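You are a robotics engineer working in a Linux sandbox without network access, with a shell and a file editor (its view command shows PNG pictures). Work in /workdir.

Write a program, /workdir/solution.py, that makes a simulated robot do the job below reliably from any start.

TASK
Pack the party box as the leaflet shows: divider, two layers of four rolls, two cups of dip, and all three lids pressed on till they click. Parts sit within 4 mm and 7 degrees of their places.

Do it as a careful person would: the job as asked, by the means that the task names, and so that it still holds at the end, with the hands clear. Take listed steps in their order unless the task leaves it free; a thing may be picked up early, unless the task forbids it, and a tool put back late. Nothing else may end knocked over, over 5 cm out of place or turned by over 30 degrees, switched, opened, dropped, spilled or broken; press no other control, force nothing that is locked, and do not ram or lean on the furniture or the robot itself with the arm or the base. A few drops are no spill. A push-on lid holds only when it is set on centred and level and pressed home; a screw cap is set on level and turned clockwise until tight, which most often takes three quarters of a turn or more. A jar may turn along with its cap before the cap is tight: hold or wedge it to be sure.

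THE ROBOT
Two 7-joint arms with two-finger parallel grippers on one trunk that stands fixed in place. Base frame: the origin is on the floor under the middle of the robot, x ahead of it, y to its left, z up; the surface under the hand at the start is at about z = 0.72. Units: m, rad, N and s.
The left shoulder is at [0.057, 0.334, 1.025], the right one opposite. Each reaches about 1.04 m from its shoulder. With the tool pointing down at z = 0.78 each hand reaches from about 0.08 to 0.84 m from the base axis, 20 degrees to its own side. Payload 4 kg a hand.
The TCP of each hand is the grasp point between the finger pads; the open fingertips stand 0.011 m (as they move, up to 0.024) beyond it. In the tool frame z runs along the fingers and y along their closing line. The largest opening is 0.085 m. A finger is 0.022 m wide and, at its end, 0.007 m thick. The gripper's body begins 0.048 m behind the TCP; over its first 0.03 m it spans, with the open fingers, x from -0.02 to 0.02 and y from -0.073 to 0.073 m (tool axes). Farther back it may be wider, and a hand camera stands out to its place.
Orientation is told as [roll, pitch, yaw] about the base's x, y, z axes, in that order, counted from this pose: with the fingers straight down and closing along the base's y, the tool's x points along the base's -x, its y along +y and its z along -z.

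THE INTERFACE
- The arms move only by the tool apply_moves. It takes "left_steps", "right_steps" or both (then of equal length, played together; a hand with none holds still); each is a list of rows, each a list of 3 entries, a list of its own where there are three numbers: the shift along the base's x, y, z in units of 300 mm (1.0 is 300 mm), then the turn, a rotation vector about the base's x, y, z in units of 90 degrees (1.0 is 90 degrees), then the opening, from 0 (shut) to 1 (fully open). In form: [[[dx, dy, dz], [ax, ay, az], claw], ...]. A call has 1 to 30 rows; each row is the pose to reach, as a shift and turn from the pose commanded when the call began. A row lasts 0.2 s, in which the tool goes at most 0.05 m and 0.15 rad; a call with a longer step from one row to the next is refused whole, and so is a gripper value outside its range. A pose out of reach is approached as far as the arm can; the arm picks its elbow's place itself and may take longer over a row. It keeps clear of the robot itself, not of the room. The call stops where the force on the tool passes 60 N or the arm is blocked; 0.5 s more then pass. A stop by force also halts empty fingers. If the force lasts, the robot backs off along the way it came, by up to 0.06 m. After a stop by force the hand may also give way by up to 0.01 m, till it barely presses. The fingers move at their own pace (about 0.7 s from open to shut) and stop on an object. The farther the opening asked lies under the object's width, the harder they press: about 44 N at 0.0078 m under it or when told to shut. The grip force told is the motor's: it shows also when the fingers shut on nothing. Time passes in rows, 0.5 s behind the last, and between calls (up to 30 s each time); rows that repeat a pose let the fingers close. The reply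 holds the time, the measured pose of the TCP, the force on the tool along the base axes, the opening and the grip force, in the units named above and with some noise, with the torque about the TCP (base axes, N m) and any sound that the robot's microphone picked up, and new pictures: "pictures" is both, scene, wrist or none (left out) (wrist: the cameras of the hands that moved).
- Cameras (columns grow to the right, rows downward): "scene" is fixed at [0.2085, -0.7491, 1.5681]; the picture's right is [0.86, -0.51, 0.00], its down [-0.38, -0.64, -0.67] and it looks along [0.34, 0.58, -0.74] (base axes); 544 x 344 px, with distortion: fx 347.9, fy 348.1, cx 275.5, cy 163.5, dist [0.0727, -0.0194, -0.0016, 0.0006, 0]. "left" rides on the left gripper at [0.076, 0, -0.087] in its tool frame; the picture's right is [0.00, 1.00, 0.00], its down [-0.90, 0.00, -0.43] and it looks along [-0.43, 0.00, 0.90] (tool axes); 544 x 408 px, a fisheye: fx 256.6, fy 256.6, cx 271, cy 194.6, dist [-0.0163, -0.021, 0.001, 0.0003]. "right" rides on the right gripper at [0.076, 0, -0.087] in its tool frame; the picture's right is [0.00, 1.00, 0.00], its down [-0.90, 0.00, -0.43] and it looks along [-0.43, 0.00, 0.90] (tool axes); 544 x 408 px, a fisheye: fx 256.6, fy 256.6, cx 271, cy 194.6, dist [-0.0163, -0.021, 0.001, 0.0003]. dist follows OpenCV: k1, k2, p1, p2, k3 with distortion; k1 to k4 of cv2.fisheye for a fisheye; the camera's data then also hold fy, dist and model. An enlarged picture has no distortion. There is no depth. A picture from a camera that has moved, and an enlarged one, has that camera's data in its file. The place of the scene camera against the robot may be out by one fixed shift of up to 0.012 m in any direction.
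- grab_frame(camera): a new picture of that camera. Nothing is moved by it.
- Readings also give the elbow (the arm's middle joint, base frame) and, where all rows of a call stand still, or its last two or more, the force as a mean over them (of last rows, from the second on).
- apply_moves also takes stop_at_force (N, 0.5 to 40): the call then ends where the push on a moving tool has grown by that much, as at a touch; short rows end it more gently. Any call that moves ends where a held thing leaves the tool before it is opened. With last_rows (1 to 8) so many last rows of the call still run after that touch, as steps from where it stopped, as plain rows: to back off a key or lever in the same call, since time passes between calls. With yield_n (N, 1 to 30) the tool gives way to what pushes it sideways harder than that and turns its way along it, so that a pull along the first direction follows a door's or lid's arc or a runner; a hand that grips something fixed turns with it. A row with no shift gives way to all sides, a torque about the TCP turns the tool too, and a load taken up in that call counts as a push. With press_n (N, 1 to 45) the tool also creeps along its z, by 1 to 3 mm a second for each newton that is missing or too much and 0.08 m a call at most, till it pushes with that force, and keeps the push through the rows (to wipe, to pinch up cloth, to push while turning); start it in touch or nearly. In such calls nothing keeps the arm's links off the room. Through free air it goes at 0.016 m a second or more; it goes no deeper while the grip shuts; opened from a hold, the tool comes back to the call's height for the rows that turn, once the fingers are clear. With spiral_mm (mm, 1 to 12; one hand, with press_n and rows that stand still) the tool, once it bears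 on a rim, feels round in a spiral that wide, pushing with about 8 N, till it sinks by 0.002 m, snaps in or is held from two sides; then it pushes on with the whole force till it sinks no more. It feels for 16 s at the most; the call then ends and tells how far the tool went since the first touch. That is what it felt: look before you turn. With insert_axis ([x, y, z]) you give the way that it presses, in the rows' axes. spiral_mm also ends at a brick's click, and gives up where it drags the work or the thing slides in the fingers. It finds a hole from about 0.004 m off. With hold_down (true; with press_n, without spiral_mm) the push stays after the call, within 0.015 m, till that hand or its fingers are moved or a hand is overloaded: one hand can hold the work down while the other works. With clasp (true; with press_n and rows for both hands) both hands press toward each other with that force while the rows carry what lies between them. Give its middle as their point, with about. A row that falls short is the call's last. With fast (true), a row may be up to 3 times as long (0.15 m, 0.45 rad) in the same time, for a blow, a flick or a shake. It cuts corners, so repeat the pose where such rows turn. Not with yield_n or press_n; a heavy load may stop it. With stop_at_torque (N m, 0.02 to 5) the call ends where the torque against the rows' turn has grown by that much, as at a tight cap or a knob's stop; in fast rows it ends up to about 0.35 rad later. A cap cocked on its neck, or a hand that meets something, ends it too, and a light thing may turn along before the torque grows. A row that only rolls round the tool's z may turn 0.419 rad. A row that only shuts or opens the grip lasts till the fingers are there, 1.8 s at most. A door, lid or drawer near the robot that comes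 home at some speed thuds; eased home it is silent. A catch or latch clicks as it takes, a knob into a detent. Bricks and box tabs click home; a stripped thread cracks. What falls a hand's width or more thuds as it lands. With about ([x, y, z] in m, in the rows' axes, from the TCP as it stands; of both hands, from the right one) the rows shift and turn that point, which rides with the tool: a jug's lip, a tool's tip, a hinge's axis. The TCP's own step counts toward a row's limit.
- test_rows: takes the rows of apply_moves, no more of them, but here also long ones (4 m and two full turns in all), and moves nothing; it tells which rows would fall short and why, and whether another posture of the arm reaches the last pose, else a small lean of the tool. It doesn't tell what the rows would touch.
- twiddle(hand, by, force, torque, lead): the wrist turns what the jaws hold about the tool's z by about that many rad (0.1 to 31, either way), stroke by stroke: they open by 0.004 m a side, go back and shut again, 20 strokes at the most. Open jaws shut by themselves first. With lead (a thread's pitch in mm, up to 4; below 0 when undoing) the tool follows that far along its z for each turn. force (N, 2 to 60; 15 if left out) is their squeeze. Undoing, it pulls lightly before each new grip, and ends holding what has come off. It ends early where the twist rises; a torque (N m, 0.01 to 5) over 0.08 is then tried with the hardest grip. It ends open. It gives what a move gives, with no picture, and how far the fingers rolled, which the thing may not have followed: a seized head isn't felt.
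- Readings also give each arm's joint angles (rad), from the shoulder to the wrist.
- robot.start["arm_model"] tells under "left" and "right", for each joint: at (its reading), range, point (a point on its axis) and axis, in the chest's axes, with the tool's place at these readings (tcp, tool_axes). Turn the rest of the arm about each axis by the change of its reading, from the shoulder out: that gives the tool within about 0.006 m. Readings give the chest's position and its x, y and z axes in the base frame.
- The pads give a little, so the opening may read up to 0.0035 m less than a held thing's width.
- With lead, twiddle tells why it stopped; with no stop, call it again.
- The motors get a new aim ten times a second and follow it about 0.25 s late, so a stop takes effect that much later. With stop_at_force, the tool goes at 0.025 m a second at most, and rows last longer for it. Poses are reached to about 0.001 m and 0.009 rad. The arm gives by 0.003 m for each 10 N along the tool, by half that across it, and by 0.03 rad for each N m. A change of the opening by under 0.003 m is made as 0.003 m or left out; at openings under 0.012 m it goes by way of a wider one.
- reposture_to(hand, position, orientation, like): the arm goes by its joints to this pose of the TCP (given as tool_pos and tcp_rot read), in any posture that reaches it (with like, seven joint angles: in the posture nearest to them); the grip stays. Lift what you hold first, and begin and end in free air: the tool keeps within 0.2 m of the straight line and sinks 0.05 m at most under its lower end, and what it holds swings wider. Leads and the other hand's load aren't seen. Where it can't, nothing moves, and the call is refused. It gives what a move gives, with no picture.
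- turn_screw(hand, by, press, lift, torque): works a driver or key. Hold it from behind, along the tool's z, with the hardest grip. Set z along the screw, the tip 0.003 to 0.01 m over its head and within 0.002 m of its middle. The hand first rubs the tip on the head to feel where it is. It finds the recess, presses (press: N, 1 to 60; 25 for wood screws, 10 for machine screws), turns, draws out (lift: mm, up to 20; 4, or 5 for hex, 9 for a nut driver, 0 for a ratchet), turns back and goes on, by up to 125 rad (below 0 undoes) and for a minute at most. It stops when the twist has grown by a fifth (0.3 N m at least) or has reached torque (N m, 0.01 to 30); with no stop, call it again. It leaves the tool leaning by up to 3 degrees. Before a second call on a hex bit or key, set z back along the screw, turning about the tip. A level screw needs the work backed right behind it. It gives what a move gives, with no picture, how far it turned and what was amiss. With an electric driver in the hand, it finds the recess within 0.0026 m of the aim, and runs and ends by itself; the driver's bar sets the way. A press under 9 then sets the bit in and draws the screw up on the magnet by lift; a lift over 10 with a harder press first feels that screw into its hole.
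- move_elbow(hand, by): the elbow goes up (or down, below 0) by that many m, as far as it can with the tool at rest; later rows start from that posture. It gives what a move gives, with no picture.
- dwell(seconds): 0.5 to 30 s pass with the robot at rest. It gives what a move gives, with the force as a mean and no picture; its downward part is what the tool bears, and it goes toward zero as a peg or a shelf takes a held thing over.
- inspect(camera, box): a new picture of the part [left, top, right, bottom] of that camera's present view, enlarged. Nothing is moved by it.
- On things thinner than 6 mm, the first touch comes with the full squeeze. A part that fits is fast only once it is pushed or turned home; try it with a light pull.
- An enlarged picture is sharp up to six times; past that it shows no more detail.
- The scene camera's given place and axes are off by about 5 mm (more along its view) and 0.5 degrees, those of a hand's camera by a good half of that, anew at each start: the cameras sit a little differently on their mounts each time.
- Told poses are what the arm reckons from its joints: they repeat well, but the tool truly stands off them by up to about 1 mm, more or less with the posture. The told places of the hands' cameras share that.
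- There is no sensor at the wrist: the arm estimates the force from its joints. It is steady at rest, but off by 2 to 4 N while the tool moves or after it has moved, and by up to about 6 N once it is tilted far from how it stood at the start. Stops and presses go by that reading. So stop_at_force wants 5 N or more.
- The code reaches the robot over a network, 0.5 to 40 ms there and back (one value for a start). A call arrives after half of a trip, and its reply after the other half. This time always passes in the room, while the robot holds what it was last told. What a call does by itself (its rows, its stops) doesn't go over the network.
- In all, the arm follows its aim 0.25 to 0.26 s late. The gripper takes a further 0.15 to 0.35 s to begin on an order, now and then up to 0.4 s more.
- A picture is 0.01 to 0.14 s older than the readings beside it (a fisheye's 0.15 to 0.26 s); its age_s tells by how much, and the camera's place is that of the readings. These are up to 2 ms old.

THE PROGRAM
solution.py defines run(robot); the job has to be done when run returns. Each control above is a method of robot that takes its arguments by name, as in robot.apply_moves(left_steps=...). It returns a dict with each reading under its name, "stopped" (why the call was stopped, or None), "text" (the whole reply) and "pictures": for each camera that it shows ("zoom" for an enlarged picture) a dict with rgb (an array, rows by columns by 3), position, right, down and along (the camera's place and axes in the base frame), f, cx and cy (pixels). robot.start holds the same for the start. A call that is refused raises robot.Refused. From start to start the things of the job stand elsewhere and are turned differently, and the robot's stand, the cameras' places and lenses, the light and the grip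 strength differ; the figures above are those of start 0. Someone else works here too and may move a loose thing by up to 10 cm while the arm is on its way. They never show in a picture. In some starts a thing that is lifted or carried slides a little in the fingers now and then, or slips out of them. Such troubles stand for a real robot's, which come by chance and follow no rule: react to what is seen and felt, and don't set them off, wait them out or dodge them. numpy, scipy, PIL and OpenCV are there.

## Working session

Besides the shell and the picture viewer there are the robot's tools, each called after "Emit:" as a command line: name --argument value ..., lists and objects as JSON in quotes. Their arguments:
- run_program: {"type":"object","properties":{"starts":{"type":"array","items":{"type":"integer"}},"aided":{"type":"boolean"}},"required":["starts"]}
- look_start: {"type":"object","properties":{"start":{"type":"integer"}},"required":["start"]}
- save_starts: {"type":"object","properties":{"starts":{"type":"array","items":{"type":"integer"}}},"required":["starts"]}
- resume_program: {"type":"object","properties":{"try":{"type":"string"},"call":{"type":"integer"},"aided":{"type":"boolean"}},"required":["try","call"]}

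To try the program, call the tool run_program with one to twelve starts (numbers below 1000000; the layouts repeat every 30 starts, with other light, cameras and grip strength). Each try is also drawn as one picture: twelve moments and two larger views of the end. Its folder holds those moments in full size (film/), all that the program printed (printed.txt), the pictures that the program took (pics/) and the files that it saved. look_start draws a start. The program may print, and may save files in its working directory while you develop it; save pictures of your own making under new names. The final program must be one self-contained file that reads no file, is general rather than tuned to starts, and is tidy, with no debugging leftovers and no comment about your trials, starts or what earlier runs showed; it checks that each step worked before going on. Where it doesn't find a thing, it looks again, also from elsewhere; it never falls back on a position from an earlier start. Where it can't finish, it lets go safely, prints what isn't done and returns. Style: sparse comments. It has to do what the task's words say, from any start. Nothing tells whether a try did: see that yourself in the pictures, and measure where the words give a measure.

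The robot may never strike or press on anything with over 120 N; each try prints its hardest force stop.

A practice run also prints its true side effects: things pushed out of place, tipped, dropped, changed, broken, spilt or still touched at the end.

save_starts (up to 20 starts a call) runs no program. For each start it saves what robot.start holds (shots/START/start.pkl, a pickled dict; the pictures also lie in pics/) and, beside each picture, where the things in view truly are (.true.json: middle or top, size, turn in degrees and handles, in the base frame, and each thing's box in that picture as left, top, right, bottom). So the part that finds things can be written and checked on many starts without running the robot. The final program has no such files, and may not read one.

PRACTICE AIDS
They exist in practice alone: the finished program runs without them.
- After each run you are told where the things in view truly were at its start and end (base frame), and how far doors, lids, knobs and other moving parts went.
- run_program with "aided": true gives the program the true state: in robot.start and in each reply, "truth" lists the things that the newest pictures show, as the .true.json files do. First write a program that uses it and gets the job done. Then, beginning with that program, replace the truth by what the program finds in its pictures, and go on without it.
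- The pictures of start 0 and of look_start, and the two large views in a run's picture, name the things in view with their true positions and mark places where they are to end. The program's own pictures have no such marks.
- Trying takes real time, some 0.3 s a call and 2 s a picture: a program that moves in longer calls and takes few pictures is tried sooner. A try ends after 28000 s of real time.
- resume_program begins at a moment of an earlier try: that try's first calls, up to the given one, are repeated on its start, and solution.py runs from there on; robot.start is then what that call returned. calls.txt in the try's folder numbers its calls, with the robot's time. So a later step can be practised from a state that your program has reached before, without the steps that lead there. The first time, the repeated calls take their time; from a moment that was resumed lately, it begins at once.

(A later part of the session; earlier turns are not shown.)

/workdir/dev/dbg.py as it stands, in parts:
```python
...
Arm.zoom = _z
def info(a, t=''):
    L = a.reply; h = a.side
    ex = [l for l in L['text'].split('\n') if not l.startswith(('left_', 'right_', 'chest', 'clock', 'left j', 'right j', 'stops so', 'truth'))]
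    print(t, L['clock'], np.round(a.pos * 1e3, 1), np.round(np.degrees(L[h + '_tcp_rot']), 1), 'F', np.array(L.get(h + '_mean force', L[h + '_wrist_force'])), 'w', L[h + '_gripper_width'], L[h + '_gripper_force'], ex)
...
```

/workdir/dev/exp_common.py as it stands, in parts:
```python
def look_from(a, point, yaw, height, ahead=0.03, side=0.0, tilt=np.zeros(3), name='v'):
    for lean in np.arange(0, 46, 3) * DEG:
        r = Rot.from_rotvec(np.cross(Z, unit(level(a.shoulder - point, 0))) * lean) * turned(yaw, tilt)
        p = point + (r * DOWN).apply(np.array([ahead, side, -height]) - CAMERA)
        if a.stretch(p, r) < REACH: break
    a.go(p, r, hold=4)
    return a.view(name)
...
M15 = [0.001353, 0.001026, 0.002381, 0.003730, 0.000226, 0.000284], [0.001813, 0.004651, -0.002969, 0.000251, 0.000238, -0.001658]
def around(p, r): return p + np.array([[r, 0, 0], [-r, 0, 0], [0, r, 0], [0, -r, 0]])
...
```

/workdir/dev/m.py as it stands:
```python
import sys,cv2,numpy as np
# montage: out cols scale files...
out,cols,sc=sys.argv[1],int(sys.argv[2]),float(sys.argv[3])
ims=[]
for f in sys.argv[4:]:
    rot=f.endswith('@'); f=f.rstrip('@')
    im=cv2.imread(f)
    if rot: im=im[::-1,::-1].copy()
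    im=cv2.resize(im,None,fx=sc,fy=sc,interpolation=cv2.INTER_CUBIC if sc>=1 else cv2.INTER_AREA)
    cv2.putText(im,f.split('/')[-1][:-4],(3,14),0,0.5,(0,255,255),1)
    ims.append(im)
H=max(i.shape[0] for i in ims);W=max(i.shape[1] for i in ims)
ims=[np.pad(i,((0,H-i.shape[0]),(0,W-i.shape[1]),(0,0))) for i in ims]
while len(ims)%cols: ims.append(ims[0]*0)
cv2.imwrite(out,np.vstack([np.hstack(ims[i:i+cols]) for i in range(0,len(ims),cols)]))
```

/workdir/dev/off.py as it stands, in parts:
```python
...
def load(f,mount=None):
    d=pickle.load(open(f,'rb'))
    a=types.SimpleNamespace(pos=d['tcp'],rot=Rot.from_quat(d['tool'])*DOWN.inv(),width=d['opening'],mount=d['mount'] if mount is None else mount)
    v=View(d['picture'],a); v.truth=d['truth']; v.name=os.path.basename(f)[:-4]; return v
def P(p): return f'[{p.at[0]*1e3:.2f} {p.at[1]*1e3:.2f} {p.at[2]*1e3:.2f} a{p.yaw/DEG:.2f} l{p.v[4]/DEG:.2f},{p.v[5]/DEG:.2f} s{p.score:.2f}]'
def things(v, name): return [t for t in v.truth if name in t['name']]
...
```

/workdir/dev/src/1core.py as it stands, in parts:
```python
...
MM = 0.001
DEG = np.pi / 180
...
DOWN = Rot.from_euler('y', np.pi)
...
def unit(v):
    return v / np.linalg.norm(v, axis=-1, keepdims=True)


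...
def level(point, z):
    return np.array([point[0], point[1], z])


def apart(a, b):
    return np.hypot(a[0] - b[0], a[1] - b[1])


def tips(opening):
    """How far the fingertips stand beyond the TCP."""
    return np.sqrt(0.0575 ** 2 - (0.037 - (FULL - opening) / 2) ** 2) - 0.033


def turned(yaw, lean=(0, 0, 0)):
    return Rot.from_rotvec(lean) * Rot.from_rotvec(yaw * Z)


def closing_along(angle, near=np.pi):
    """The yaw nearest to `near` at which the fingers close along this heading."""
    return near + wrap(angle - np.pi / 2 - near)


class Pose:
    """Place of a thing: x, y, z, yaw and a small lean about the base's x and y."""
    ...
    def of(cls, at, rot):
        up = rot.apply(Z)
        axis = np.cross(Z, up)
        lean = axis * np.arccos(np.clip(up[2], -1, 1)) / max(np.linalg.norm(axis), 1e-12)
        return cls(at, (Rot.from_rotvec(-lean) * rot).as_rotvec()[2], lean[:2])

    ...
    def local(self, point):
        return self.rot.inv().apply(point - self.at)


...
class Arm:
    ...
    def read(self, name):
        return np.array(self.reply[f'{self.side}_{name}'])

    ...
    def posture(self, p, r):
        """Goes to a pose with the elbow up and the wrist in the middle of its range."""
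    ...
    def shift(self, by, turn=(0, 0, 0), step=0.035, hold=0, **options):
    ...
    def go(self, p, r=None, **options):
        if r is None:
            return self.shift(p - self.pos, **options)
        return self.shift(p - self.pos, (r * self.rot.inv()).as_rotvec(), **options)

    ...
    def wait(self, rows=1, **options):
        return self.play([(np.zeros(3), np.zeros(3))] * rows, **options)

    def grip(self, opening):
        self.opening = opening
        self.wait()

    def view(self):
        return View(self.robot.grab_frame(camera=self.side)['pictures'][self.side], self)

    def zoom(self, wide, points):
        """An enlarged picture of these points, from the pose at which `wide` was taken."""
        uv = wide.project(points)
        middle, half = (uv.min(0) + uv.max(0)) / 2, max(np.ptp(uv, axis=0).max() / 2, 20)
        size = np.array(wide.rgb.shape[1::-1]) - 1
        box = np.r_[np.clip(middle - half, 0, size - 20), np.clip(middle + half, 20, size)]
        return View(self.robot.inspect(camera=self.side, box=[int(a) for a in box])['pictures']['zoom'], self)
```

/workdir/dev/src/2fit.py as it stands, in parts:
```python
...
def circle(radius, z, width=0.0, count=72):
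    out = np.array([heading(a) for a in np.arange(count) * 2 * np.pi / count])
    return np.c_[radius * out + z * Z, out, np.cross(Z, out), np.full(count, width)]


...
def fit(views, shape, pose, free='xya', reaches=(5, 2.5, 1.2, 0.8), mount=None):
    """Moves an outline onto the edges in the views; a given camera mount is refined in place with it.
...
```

Emit:
resume_program --try "015_start0" --call 398 --aided true

```text
start 0: the program ran to its end; ended at 605 s after 148 calls; force stops 0; side effects: pb roll3 broken; pb cuplid1 is still touched; picture: runs/016_start0/film.png
truly, at the start (base frame, m): party box middle [0.577, -0.145, 0.751], turned -84.0 degrees; divider middle [0.505, -0.537, 0.751], turned -90.0 degrees; fluted liner middle [0.668, -0.345, 0.737], turned -90.0 degrees; fried party roll middle [0.667, 0.275, 0.734], turned 0.0 degrees; fried party roll middle [0.667, 0.22, 0.734], turned 0.0 degrees; fried party roll middle [0.667, 0.165, 0.734], turned 0.0 degrees; fried party roll middle [0.667, 0.11, 0.734], turned 0.0 degrees; fluted liner middle [0.668, -0.495, 0.737], turned -90.0 degrees; fried party roll middle [0.56, 0.275, 0.734], turned 0.0 degrees; fried party roll middle [0.56, 0.22, 0.734], turned 0.0 degrees; fried party roll middle [0.56, 0.165, 0.734], turned 0.0 degrees; fried party roll middle [0.56, 0.11, 0.734], turned 0.0 degrees; dip cup middle [0.468, 0.269, 0.742], turned -90.0 degrees; dip cup middle [0.468, 0.196, 0.742], turned -90.0 degrees; cup lid middle [0.468, 0.123, 0.728], turned -90.0 degrees; cup lid middle [0.468, 0.05, 0.728], turned -90.0 degrees
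truly, at the end (base frame, m): party box middle [0.578, -0.148, 0.751], turned -84.0 degrees; divider middle [0.581, -0.183, 0.751], turned -84.0 degrees; fluted liner middle [0.574, -0.112, 0.737], turned -84.0 degrees; fried party roll middle [0.568, -0.069, 0.762], turned 6.0 degrees; fried party roll middle [0.573, -0.098, 0.762], turned 6.0 degrees; fried party roll middle [0.577, -0.129, 0.762], turned 6.0 degrees; fried party roll middle [0.577, -0.158, 0.762], turned 6.0 degrees; fluted liner middle [0.574, -0.115, 0.763], turned -84.0 degrees; fried party roll middle [0.568, -0.066, 0.736], turned 6.0 degrees; fried party roll middle [0.572, -0.096, 0.736], turned 6.0 degrees; fried party roll middle [0.578, -0.157, 0.736], turned 6.0 degrees; fried party roll middle [0.571, -0.126, 0.736], turned 6.0 degrees; dip cup middle [0.459, 0.271, 0.742], turned -67.0 degrees; dip cup middle [0.612, -0.215, 0.742], turned -94.0 degrees; cup lid middle [0.468, 0.123, 0.728], turned -90.0 degrees; cup lid middle [0.557, -0.22, 0.802], turned 180.0 degrees
[[-0.11, -0.6, 0.3, 0.23, -0.11, 0.02], [-0.01, -0.5, 0.5, 0.23, -0.11, 0.02], [-0.31, 0.9, -0.6, -0.29, 0.11, -0.03], [-0.01, -0.4, 0.5, -0.17, 0.11, -0.03], [0.39, 0.4, -0.4, 0.23, -0.11, -0.03], [-0.61, -0.6, -0.2, 0.23, -0.11, -0.03], [-0.61, -0.6, -0.3, 0.23, -0.11, -0.03]]
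[[-0.1, -0.07, 0.18, -0.17, 0.23, 0.02], [-0.1, 0.03, 0.38, -0.17, 0.11, 0.02], [0.2, 0.53, -0.72, 0.17, -0.11, -0.03], [0.1, -0.17, 0.48, 0.17, -0.11, -0.03], [0.4, 0.23, -0.12, -0.17, 0.11, 0.02], [0.2, 0.13, -0.32, -0.17, 0.11, 0.02], [0.2, 0.13, -0.32, -0.17, 0.11, 0.02]]
[[-0.2, -0.3, -0.06, 0.17, -0.11, -0.03], [-0.2, -0.2, 0.24, 0.17, -0.11, -0.03], [-0.2, -0.3, 0.14, 0.17, -0.11, -0.03], [-0.1, -0.2, 0.04, -0.29, 0.11, 0.03], [-0.1, -0.2, 0.14, -0.23, 0.11, 0.02], [0.2, 0.4, 0.14, 0.23, -0.11, -0.03], [0.2, 0.4, 0.04, 0.23, -0.11, -0.03]]
[[-0.1, -0.49, -0.21, -0.17, 0.0, -0.09], [-0.4, -0.19, -0.31, -0.17, -0.0, 0.02], [-0.4, -0.19, -0.31, -0.17, -0.0, 0.02], [-0.0, 0.61, 0.79, 0.23, -0.17, -0.09], [0.8, 0.11, -0.21, 0.23, -0.17, -0.09], [-0.4, -0.09, -0.31, -0.29, 0.0, -0.03], [-0.4, -0.09, -0.31, -0.23, 0.0, -0.09]]
grip cup 492.6 [467.6 196.5 778.7] [-0.1 -0.2 96. ] F [-1.13  2.38 -1.11] w 0.0493 12.4 []
release 506.1 [ 600.4 -215.6  782.3] [-14.8   0.3  96.1] F [ 0.5 -0.5  9. ] w 0.0493 10.9 []
    party box [  1.9  -0.5 -31. ] yaw -0.3 tilt 0 [0.72, 0.782]
    dip cup [-68.4 -27.  -40. ] yaw -10.3 tilt 0 [0.724, 0.76]
grip cup 531.5 [469.  268.9 778.7] [ 0.2 -0.2 96.5] F [-1.84  0.76 -0.71] w 0.0493 12.1 []
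LIFT stopped in row 5 (right hand): the held thing left the tool; the commanded pose is now the measured one
grip cup 550.3 [459.3 271.9 781.4] [ 0.3  0.  95.9] F [-0.71  1.27  1.15] w 0.0455 0.0 []
release 558.8 [ 569.5 -218.7  790.1] [15.   0.2 95.5] F [-1.4  0.2  0.2] w 0.0455 0.1 []
    party box [  2.   -0.4 -31. ] yaw -0.2 tilt 0 [0.72, 0.782]
    dip cup [-68.3 -26.9 -40. ] yaw -10.2 tilt 0 [0.724, 0.76]
grip cuplid 593.2 [467.8  50.  749.3] [   0.    -0.1 -174. ] F [-1.48  0.53  2.67] w 0.056 16.9 []
```

```bash
cd /workdir; D=runs/016_start0; ls $D/*.png | xargs -n1 basename | tr '\n' ' '; python3 dev/m.py pics/m.png 4 0.75 $(ls $D/*z.png | sed -n '1,2p;3p;6,7p;10,20p' | head -12)
```

```text
001_r_v.png 002_r_box.png 003_r_find.png 004_r_cup.png 005_r_cupz.png 006_r_cupover.png 007_r_cupoverz.png 008_r_box.png 009_r_find.png 010_r_cup.png 011_r_cupz.png 012_r_find.png 013_r_cup.png 014_r_cupz.png 015_r_cupover.png 016_r_cupoverz.png 017_r_box.png 018_r_cuptop.png 019_r_cuptopz.png 020_r_cuptop.png 021_r_cuptopz.png 022_r_cuptop.png 023_r_cuptopz.png 024_r_cuptop.png 025_r_cuptopz.png 026_r_cups.png 027_r_cupsz.png 028_r_find.png 029_r_v.png 030_r_lidz.png 031_r_cuplid.png 032_r_cuplidz.png 033_r_held.png 034_r_heldz.png 035_r_heldzz.png 036_r_held.png 037_r_heldz.png 038_r_heldzz.png film.png 
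```

View /workdir/pics/m.png

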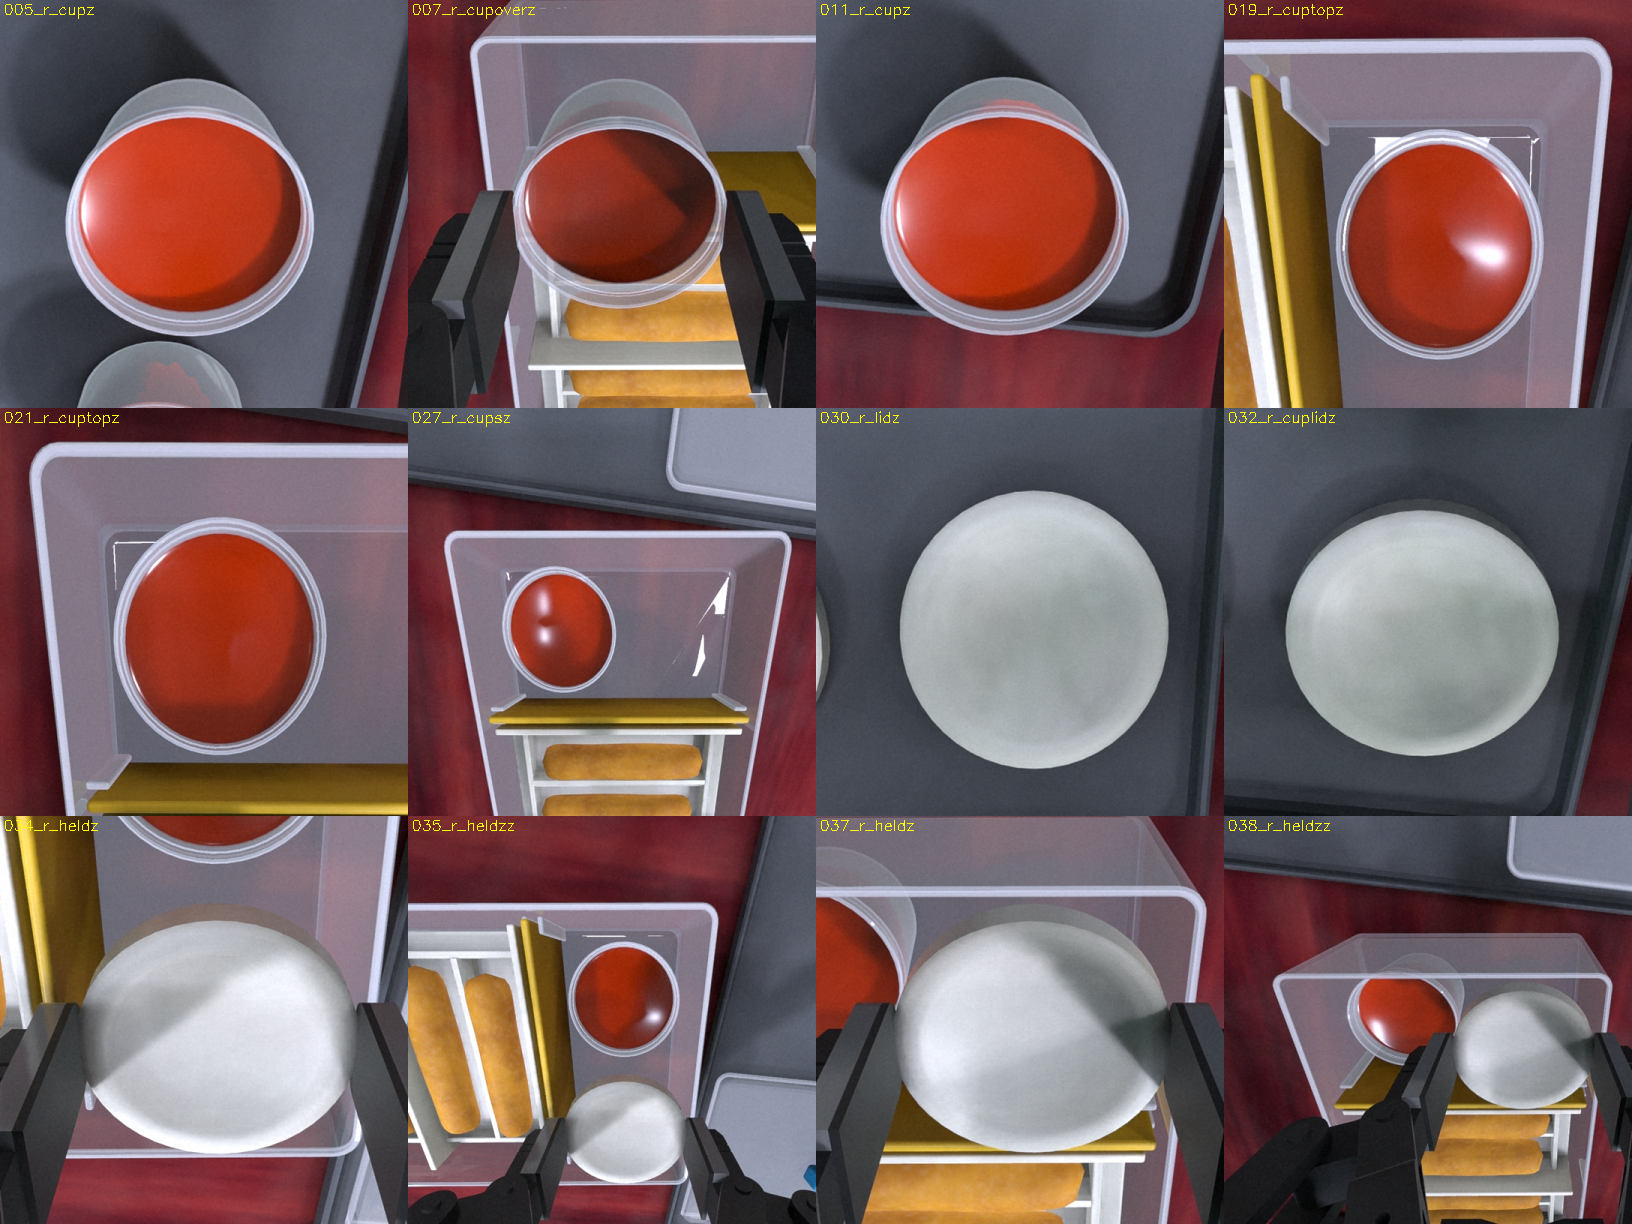

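```bash
cd /workdir; cat > /tmp/t.py <<'E'
exec(open('/workdir/dev/off.py').read())
D='runs/016_start0/'
def G(n): return load(glob.glob(D+f'{n:03d}_*.pkl')[0])
def circ(r,w=0,tone=paleness):
    class S:
        contrast,slack=2.0,0.25
        outline=staticmethod(lambda eye: circle(r*MM,0,w*MM))
    S.tone=staticmethod(tone); return S
for r in (27.7,28):
  print('lid',r)
  for n in (29,30,31,32):
    v=G(n); p=fit([v],circ(r),Pose([.468,.05,.733]),'xyz',(4,2,.8,.4)); print(v.name,P(p),P(fit([v],circ(r),p,'xyzl',(.8,.4))),np.round(np.std(p.misses),3))
  for n in (33,34,35,36,37,38):
    v=G(n); p=fit([v],circ(r),Pose(v.tcp+v.tool.apply([0,0,.0165])),'xyz',(4,2,.8,.4)); q=fit([v],circ(r),p,'xyzl',(.8,.4)); print(v.name,np.round(v.tool.inv().apply(p.at-v.tcp)*1e3,2),round(p.score,2),np.round(v.tool.inv().apply(q.at-v.tcp)*1e3,2),np.round(q.v[4:]/DEG,2),np.round(Pose.of(v.tcp,v.tool*DOWN.inv()).v[4:]/DEG,2))
print('cup')
for n in (4,5,18,19,20,21,22,24,26,27,35):
    v=G(n); t=min(things(v,'dip cup'),key=lambda t:apart(t['centre'],v.tcp)); p=fit([v],circ(25.5),Pose(np.array(t['centre'])+Z*.018),'xyz',(4,2,.8,.4))
    s=''
    if n>5:
        b=fit([v],Box,Pose([.578,-.1495,.782],96.2*DEG),'xyza'); s=(P(b),np.round(b.local(p.at)*1e3,2))
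    print(v.name,P(p),s)
E
python3 /tmp/t.py
```

```text
lid 27.7
029_r_v [469.16 47.90 737.28 a0.00 l0.00,0.00 s1.00] [469.13 47.89 737.54 a0.00 l0.22,-1.09 s1.00] 0.07
030_r_lidz [469.07 47.75 736.94 a0.00 l0.00,0.00 s1.00] [469.06 47.76 736.97 a0.00 l-0.08,-0.11 s1.00] 0.005
031_r_cuplid [470.13 48.58 736.25 a0.00 l0.00,0.00 s1.00] [470.19 48.59 736.41 a0.00 l-0.02,-0.26 s1.00] 0.058
032_r_cuplidz [469.82 48.44 735.76 a0.00 l0.00,0.00 s1.00] [469.84 48.44 735.82 a0.00 l0.02,-0.10 s1.00] 0.012
033_r_held [ 1.46  0.76 14.39] 0.69 [ 1.27  0.66 14.7 ] [-0.5   0.31] [-0.13 -0.42]
034_r_heldz [ 1.4   0.9  14.48] 0.89 [ 1.61  0.87 14.11] [-0.26 -0.46] [-0.13 -0.42]
035_r_heldzz [ 1.38  0.9  14.48] 0.84 [ 1.62  0.87 14.09] [-0.3  -0.48] [-0.13 -0.42]
036_r_held [ 1.25 -0.03 14.66] 0.74 [ 1.5  -0.08 14.28] [-0.6   0.18] [-0.14  0.22]
037_r_heldz [ 1.29  0.12 14.59] 0.92 [ 1.47  0.1  14.28] [-0.39  0.13] [-0.14  0.22]
038_r_heldzz [ 1.22  0.12 14.63] 0.9 [ 1.4   0.11 14.33] [-0.38  0.15] [-0.14  0.22]
lid 28
029_r_v [468.86 47.90 735.22 a0.00 l0.00,0.00 s1.00] [468.83 47.89 735.49 a0.00 l0.22,-1.10 s1.00] 0.072
030_r_lidz [468.77 47.75 734.88 a0.00 l0.00,0.00 s1.00] [468.76 47.76 734.90 a0.00 l-0.08,-0.11 s1.00] 0.006
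031_r_cuplid [469.35 48.50 734.65 a0.00 l0.00,0.00 s1.00] [469.41 48.51 734.81 a0.00 l-0.02,-0.26 s1.00] 0.058
032_r_cuplidz [469.03 48.36 734.15 a0.00 l0.00,0.00 s1.00] [469.05 48.36 734.22 a0.00 l0.02,-0.10 s1.00] 0.012
033_r_held [ 0.66  0.74 15.48] 0.74 [ 0.49  0.64 15.74] [-0.5   0.27] [-0.13 -0.42]
034_r_heldz [ 0.6   0.89 15.57] 0.92 [ 0.84  0.87 15.16] [-0.25 -0.49] [-0.13 -0.42]
035_r_heldzz [ 0.59  0.89 15.57] 0.87 [ 0.85  0.87 15.13] [-0.3  -0.52] [-0.13 -0.42]
036_r_held [ 0.47 -0.04 15.72] 0.77 [ 0.74 -0.09 15.3 ] [-0.66  0.15] [-0.14  0.22]
037_r_heldz [ 0.5   0.11 15.67] 0.92 [ 0.7   0.09 15.33] [-0.42  0.12] [-0.14  0.22]
038_r_heldzz [ 0.44  0.11 15.7 ] 0.92 [ 0.6   0.08 15.43] [-0.36  0.17] [-0.14  0.22]
cup
004_r_cup [468.79 193.25 763.57 a0.00 l0.00,0.00 s0.86] 
005_r_cupz [468.61 194.56 761.42 a0.00 l0.00,0.00 s0.96] 
018_r_cuptop [611.75 -216.52 761.71 a0.00 l0.00,0.00 s0.94] ('[577.42 -149.95 782.11 a96.32 l0.00,0.00 s0.98]', array([-69.95, -26.79, -20.4 ]))
019_r_cuptopz [611.82 -216.68 761.31 a0.00 l0.00,0.00 s0.97] ('[540.65 -122.77 907.64 a96.20 l0.00,0.00 s0.00]', array([-101.05,  -60.6 , -146.33]))
020_r_cuptop [611.62 -216.23 762.01 a0.00 l0.00,0.00 s0.97] ('[577.38 -149.51 782.43 a96.23 l0.00,0.00 s1.00]', array([-70.04, -26.81, -20.42]))
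021_r_cuptopz [611.62 -216.25 761.69 a0.00 l0.00,0.00 s1.00] ('[541.10 -119.38 907.57 a96.20 l0.00,0.00 s0.00]', array([-103.91,  -59.65, -145.88]))
022_r_cuptop [612.98 -217.31 737.83 a0.00 l0.00,0.00 s0.32] ('[577.64 -150.20 781.84 a96.34 l0.00,0.00 s0.98]', array([-70.6 , -27.71, -44.01]))
024_r_cuptop [611.03 -216.10 762.56 a0.00 l0.00,0.00 s0.92] ('[577.37 -149.40 782.38 a96.22 l0.00,0.00 s1.00]', array([-69.95, -26.23, -19.82]))
026_r_cups [611.30 -216.37 762.18 a0.00 l0.00,0.00 s1.00] ('[577.24 -149.75 782.16 a96.23 l0.00,0.00 s0.96]', array([-69.92, -26.63, -19.98]))
027_r_cupsz [611.22 -216.37 761.51 a0.00 l0.00,0.00 s1.00] ('[577.08 -149.68 782.29 a96.22 l0.00,0.00 s1.00]', array([-70.  , -26.72, -20.78]))
035_r_heldzz [612.04 -216.28 761.32 a0.00 l0.00,0.00 s1.00] ('[577.79 -149.64 782.16 a96.25 l0.00,0.00 s0.92]', array([-69.96, -26.79, -20.84]))
```

```bash
cd /workdir; cat >> dev/exp_common.py <<'E'
def circ(r):
    class S:
        contrast, slack, tone = 2.0, 0.25, staticmethod(paleness)
        outline = staticmethod(lambda eye: circle(r * MM, 0))
    return S
LID, CUP = circ(28.2), circ(25.7)
def zfit(a, S, pose, free, tag, v=None):
    v = v or a.view(tag); p = fit([v], S, pose, free.replace('l', ''), (5, 2.5, 1.2))
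    if 'l' in free: p = fit([v], S, p, free, (3, 2, 1))
    z = a.zoom(v, around(p.at, 0.036), tag + 'z'); return fit([z], S, p, free, (1.5, .8, .4)), v
def servo(a, target, local, tol=0.15 * MM, n=10):
    for i in range(n):
        e = target - (a.pos + a.rot.apply(local))
        if np.hypot(*e[:2]) < tol and abs(e[2]) < 0.5 * MM: break
        a.shift(e * (1 if np.linalg.norm(e) > 1.5 * MM else 0.5), hold=0)
    return i
def lid_pose(a, near, tag):
    v = look_from(a, near, np.pi, 0.15, 0, name=tag); t = min(things(v, 'cup lid'), key=lambda t: apart(t['centre'], near))
    g = np.array(t['centre']) + Z * .0045 + OFF; best = None
    d = g - near; lean = np.cross(Z, unit(level(d, 0) + 1e-9)) * t['tilt'] * DEG
    return zfit(a, LID, Pose(g, 0, lean[:2]), 'xyzl', tag, v)[0]
OFF = np.array([0.0005, -0.0015, 0])
def drag(a, cup, lid, extra=1.0, back=0.0, opening=0.03):
    d = level(lid.at - cup.at, 0); e = unit(level(lid.rot.apply(Z), 0)); r = turned(closing_along(np.arctan2(e[1], e[0]))); a.opening = opening
    p = level(lid.at - e * 0.002, cup.at[2] + 0.009 + tips(opening)); a.go(p + Z * 0.03, r); a.go(p + Z * 0.005, r, hold=1)
    a.shift(-Z * 0.008, step=0.0007, stop_at_force=5); info(a, ' touch'); print('  contact z', round((a.pos[2] - p[2]) * 1e3, 2))
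    a.shift(Z * back * MM, hold=1); info(a, ' eased')
    a.shift(-e * (np.linalg.norm(d) + extra * MM), step=0.0007); info(a, ' dragged'); a.shift(Z * 0.03)
E
cat dev/src/1core.py dev/src/2fit.py dev/dbg.py dev/exp_common.py > solution.py; cat >> solution.py <<'E'

def run(robot):
    L,R=Arm(robot,'left'),Arm(robot,'right')
    L.posture(np.array([0.30,0.42,1.1]),turned(np.pi)); R.posture(np.array([0.47,-0.25,1.05]),turned(np.pi)); R.wait(3)
    R.mount=np.array(M15[0]); a=R; r=turned(np.pi); cup=Pose(np.array([.468,.196,.760])+OFF)
    a.go(np.array([.42,.1,.9]),r); lid=lid_pose(a,np.array([.468,.123,.733]),'lid')
    v=look_from(a,cup.at,np.pi,0.15,0,name='cup'); cup=zfit(a,CUP,cup,'xyz','cup',v)[0]; print('cup',P(cup),'lid',P(lid))
    backs=[0,1,0.5,0,1,0.5,0,1,0.5]*3
    for off in [(0,0),(0,.4),(0,-.4),(.4,0),(-.4,0),(0,.7),(0,-.7),(.7,0),(-.7,0),(0,1),(0,-1),(1,0),(-1,0),(0,1.4),(1.4,0)]:
        for k in range(3):
            a.opening=0.064; p=lid.at+Z*(tips(.056)-0.004); a.go(p+Z*.03,r); a.go(p,r,hold=1); a.grip(.059); a.grip(.0535)
            if not a.go(level(p,0.825),r,step=0.02,hold=1): break
            print('slipped'); lid=lid_pose(a,lid.at,'lid')
        v=look_from(a,cup.at,np.pi,0.15,0,name='cup'); cup=zfit(a,CUP,cup,'xyz','cup',v)[0]
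        goal=cup.at+np.array([*off,26.5])*MM; a.go(goal+Z*0.016,r,hold=3)
        h,v=zfit(a,LID,Pose(a.pos-Z*0.0163),'xyz','held'); local=a.rot.inv().apply(h.at-a.pos)
        n=servo(a,goal,local); a.wait(2); h,v=zfit(a,LID,h,'xyz','drop'); tilt=Pose.of(a.pos,a.rot).v[4:]/DEG
        a.grip(0.06); a.shift(Z*0.02); lid=lid_pose(a,cup.at,'res')
        print(off,'n',n,'at',np.round((h.at-cup.at)*1e3,2),np.round(tilt,2),'->',np.round((lid.at-cup.at)*1e3,2),np.round(lid.v[4:]/DEG,1),round(lid.score,2))
        for k in range(3):
            if lid.lean<2*DEG: break
            b=backs.pop(0); drag(a,cup,lid,1.0,b); lid=lid_pose(a,cup.at,'drag'); t=min(things(a.view(),'dip cup'),key=lambda t:apart(t['centre'],cup.at))
            print('   drag back',b,'->',np.round((lid.at-cup.at)*1e3,2),np.round(lid.v[4:]/DEG,1),round(lid.score,2),t['centre'])
            if apart(np.array(t['centre'])+OFF,cup.at)>0.0012: cup=Pose(level(np.array(t['centre'])+OFF,cup.at[2]))
        if lid.lean>2*DEG: break
E
sed -i "s/^def info(a, t=''):/def info(a, t=''):\n    if t.startswith(' '): return print(t, np.round(a.pos * 1e3, 1), a.read('wrist_force'))/" dev/dbg.py
```

```text
(no output)
```

Emit:
run_program --starts '[0]' --aided true

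```text
start 0: the program ran to its end; ended at 100 s after 98 calls; force stops 0; side effects: none; picture: runs/017_start0/film.png
truly, at the start (base frame, m): party box middle [0.577, -0.145, 0.751], turned -84.0 degrees; divider middle [0.505, -0.537, 0.751], turned -90.0 degrees; fluted liner middle [0.668, -0.345, 0.737], turned -90.0 degrees; fried party roll middle [0.667, 0.275, 0.734], turned 0.0 degrees; fried party roll middle [0.667, 0.22, 0.734], turned 0.0 degrees; fried party roll middle [0.667, 0.165, 0.734], turned 0.0 degrees; fried party roll middle [0.667, 0.11, 0.734], turned 0.0 degrees; fluted liner middle [0.668, -0.495, 0.737], turned -90.0 degrees; fried party roll middle [0.56, 0.275, 0.734], turned 0.0 degrees; fried party roll middle [0.56, 0.22, 0.734], turned 0.0 degrees; fried party roll middle [0.56, 0.165, 0.734], turned 0.0 degrees; fried party roll middle [0.56, 0.11, 0.734], turned 0.0 degrees; dip cup middle [0.468, 0.269, 0.742], turned -90.0 degrees; dip cup middle [0.468, 0.196, 0.742], turned -90.0 degrees; cup lid middle [0.468, 0.123, 0.728], turned -90.0 degrees; cup lid middle [0.468, 0.05, 0.728], turned -90.0 degrees
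truly, at the end (base frame, m): party box middle [0.577, -0.145, 0.751], turned -84.0 degrees; divider middle [0.505, -0.537, 0.751], turned -90.0 degrees; fluted liner middle [0.668, -0.345, 0.737], turned -90.0 degrees; fried party roll middle [0.667, 0.275, 0.734], turned 0.0 degrees; fried party roll middle [0.667, 0.22, 0.734], turned 0.0 degrees; fried party roll middle [0.667, 0.165, 0.734], turned 0.0 degrees; fried party roll middle [0.667, 0.11, 0.734], turned 0.0 degrees; fluted liner middle [0.668, -0.495, 0.737], turned -90.0 degrees; fried party roll middle [0.56, 0.275, 0.734], turned 0.0 degrees; fried party roll middle [0.56, 0.22, 0.734], turned 0.0 degrees; fried party roll middle [0.56, 0.165, 0.734], turned 0.0 degrees; fried party roll middle [0.56, 0.11, 0.734], turned 0.0 degrees; dip cup middle [0.468, 0.269, 0.742], turned -90.0 degrees; dip cup middle [0.468, 0.196, 0.742], turned -90.0 degrees; cup lid middle [0.468, 0.198, 0.762], turned -89.0 degrees; cup lid middle [0.468, 0.05, 0.728], turned -90.0 degrees
cup [468.98 193.91 760.27 a0.00 l0.0,0.0 s1.00] lid [468.77 120.80 733.13 a0.00 l-0.1,-0.3 s1.00]
(0, 0) n 9 at [ 0.66  0.09 26.77] [-0.11 -0.  ] -> [-0.16 -0.13  4.18] [0.7 1. ] 1.0
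(0, 0.4) n 9 at [ 5.63 -0.24 37.83] [0.11 0.17] -> [ -0.01   0.72 -12.14] [-6.4 -0. ] 1.0
 touch 75.5 [468.8 194.7 809.5] [  -0.2    0.3 -179.5] F [-0.7  2.2 -1. ] w 0.0295 0.1 []
  contact z -2.13
 eased 76.4 [468.8 194.8 809.6] [  -0.2    0.3 -179.5] F [-0.74  2.14 -0.99] w 0.0295 0.2 []
 dragged 77.5 [468.9 193.3 809.2] [  -0.2    0.3 -179.5] F [ 0.   1.7 -0.5] w 0.0295 0.1 []
   drag back 0 -> [  0.24   0.69 -11.87] [-6.7 -0.1] 1.0 [0.468, 0.196, 0.742]
 touch 85.3 [469.3 194.4 809. ] [  -0.1    0.1 -178.8] F [0.  1.5 1.6] w 0.0295 0.0 []
  contact z -2.63
 eased 86.2 [469.5 194.4 810.1] [  -0.1    0.1 -178.8] F [-0.3  1.6  1.3] w 0.0295 0.1 []
 dragged 87.4 [469.8 193.  810.2] [  -0.1    0.1 -178.8] F [0.1 1.1 0.4] w 0.0295 0.1 []
   drag back 1 -> [  0.29   0.94 -12.01] [-6.7 -0.1] 1.0 [0.468, 0.196, 0.742]
 touch 95.2 [469.2 194.4 808.1] [   0.4    0.2 -179.3] F [-1.4  1.3 -0.7] w 0.0295 0.1 []
  contact z -3.53
 eased 96.1 [469.  194.4 809.2] [   0.4    0.2 -179.3] F [-1.   1.2 -1. ] w 0.0295 0.0 []
 dragged 97.2 [469.5 192.9 809. ] [   0.4    0.2 -179.3] F [-1.   2.  -1.2] w 0.0295 0.1 []
   drag back 0.5 -> [  0.49   0.71 -11.99] [-6.6  0.1] 1.0 [0.468, 0.196, 0.742]
```

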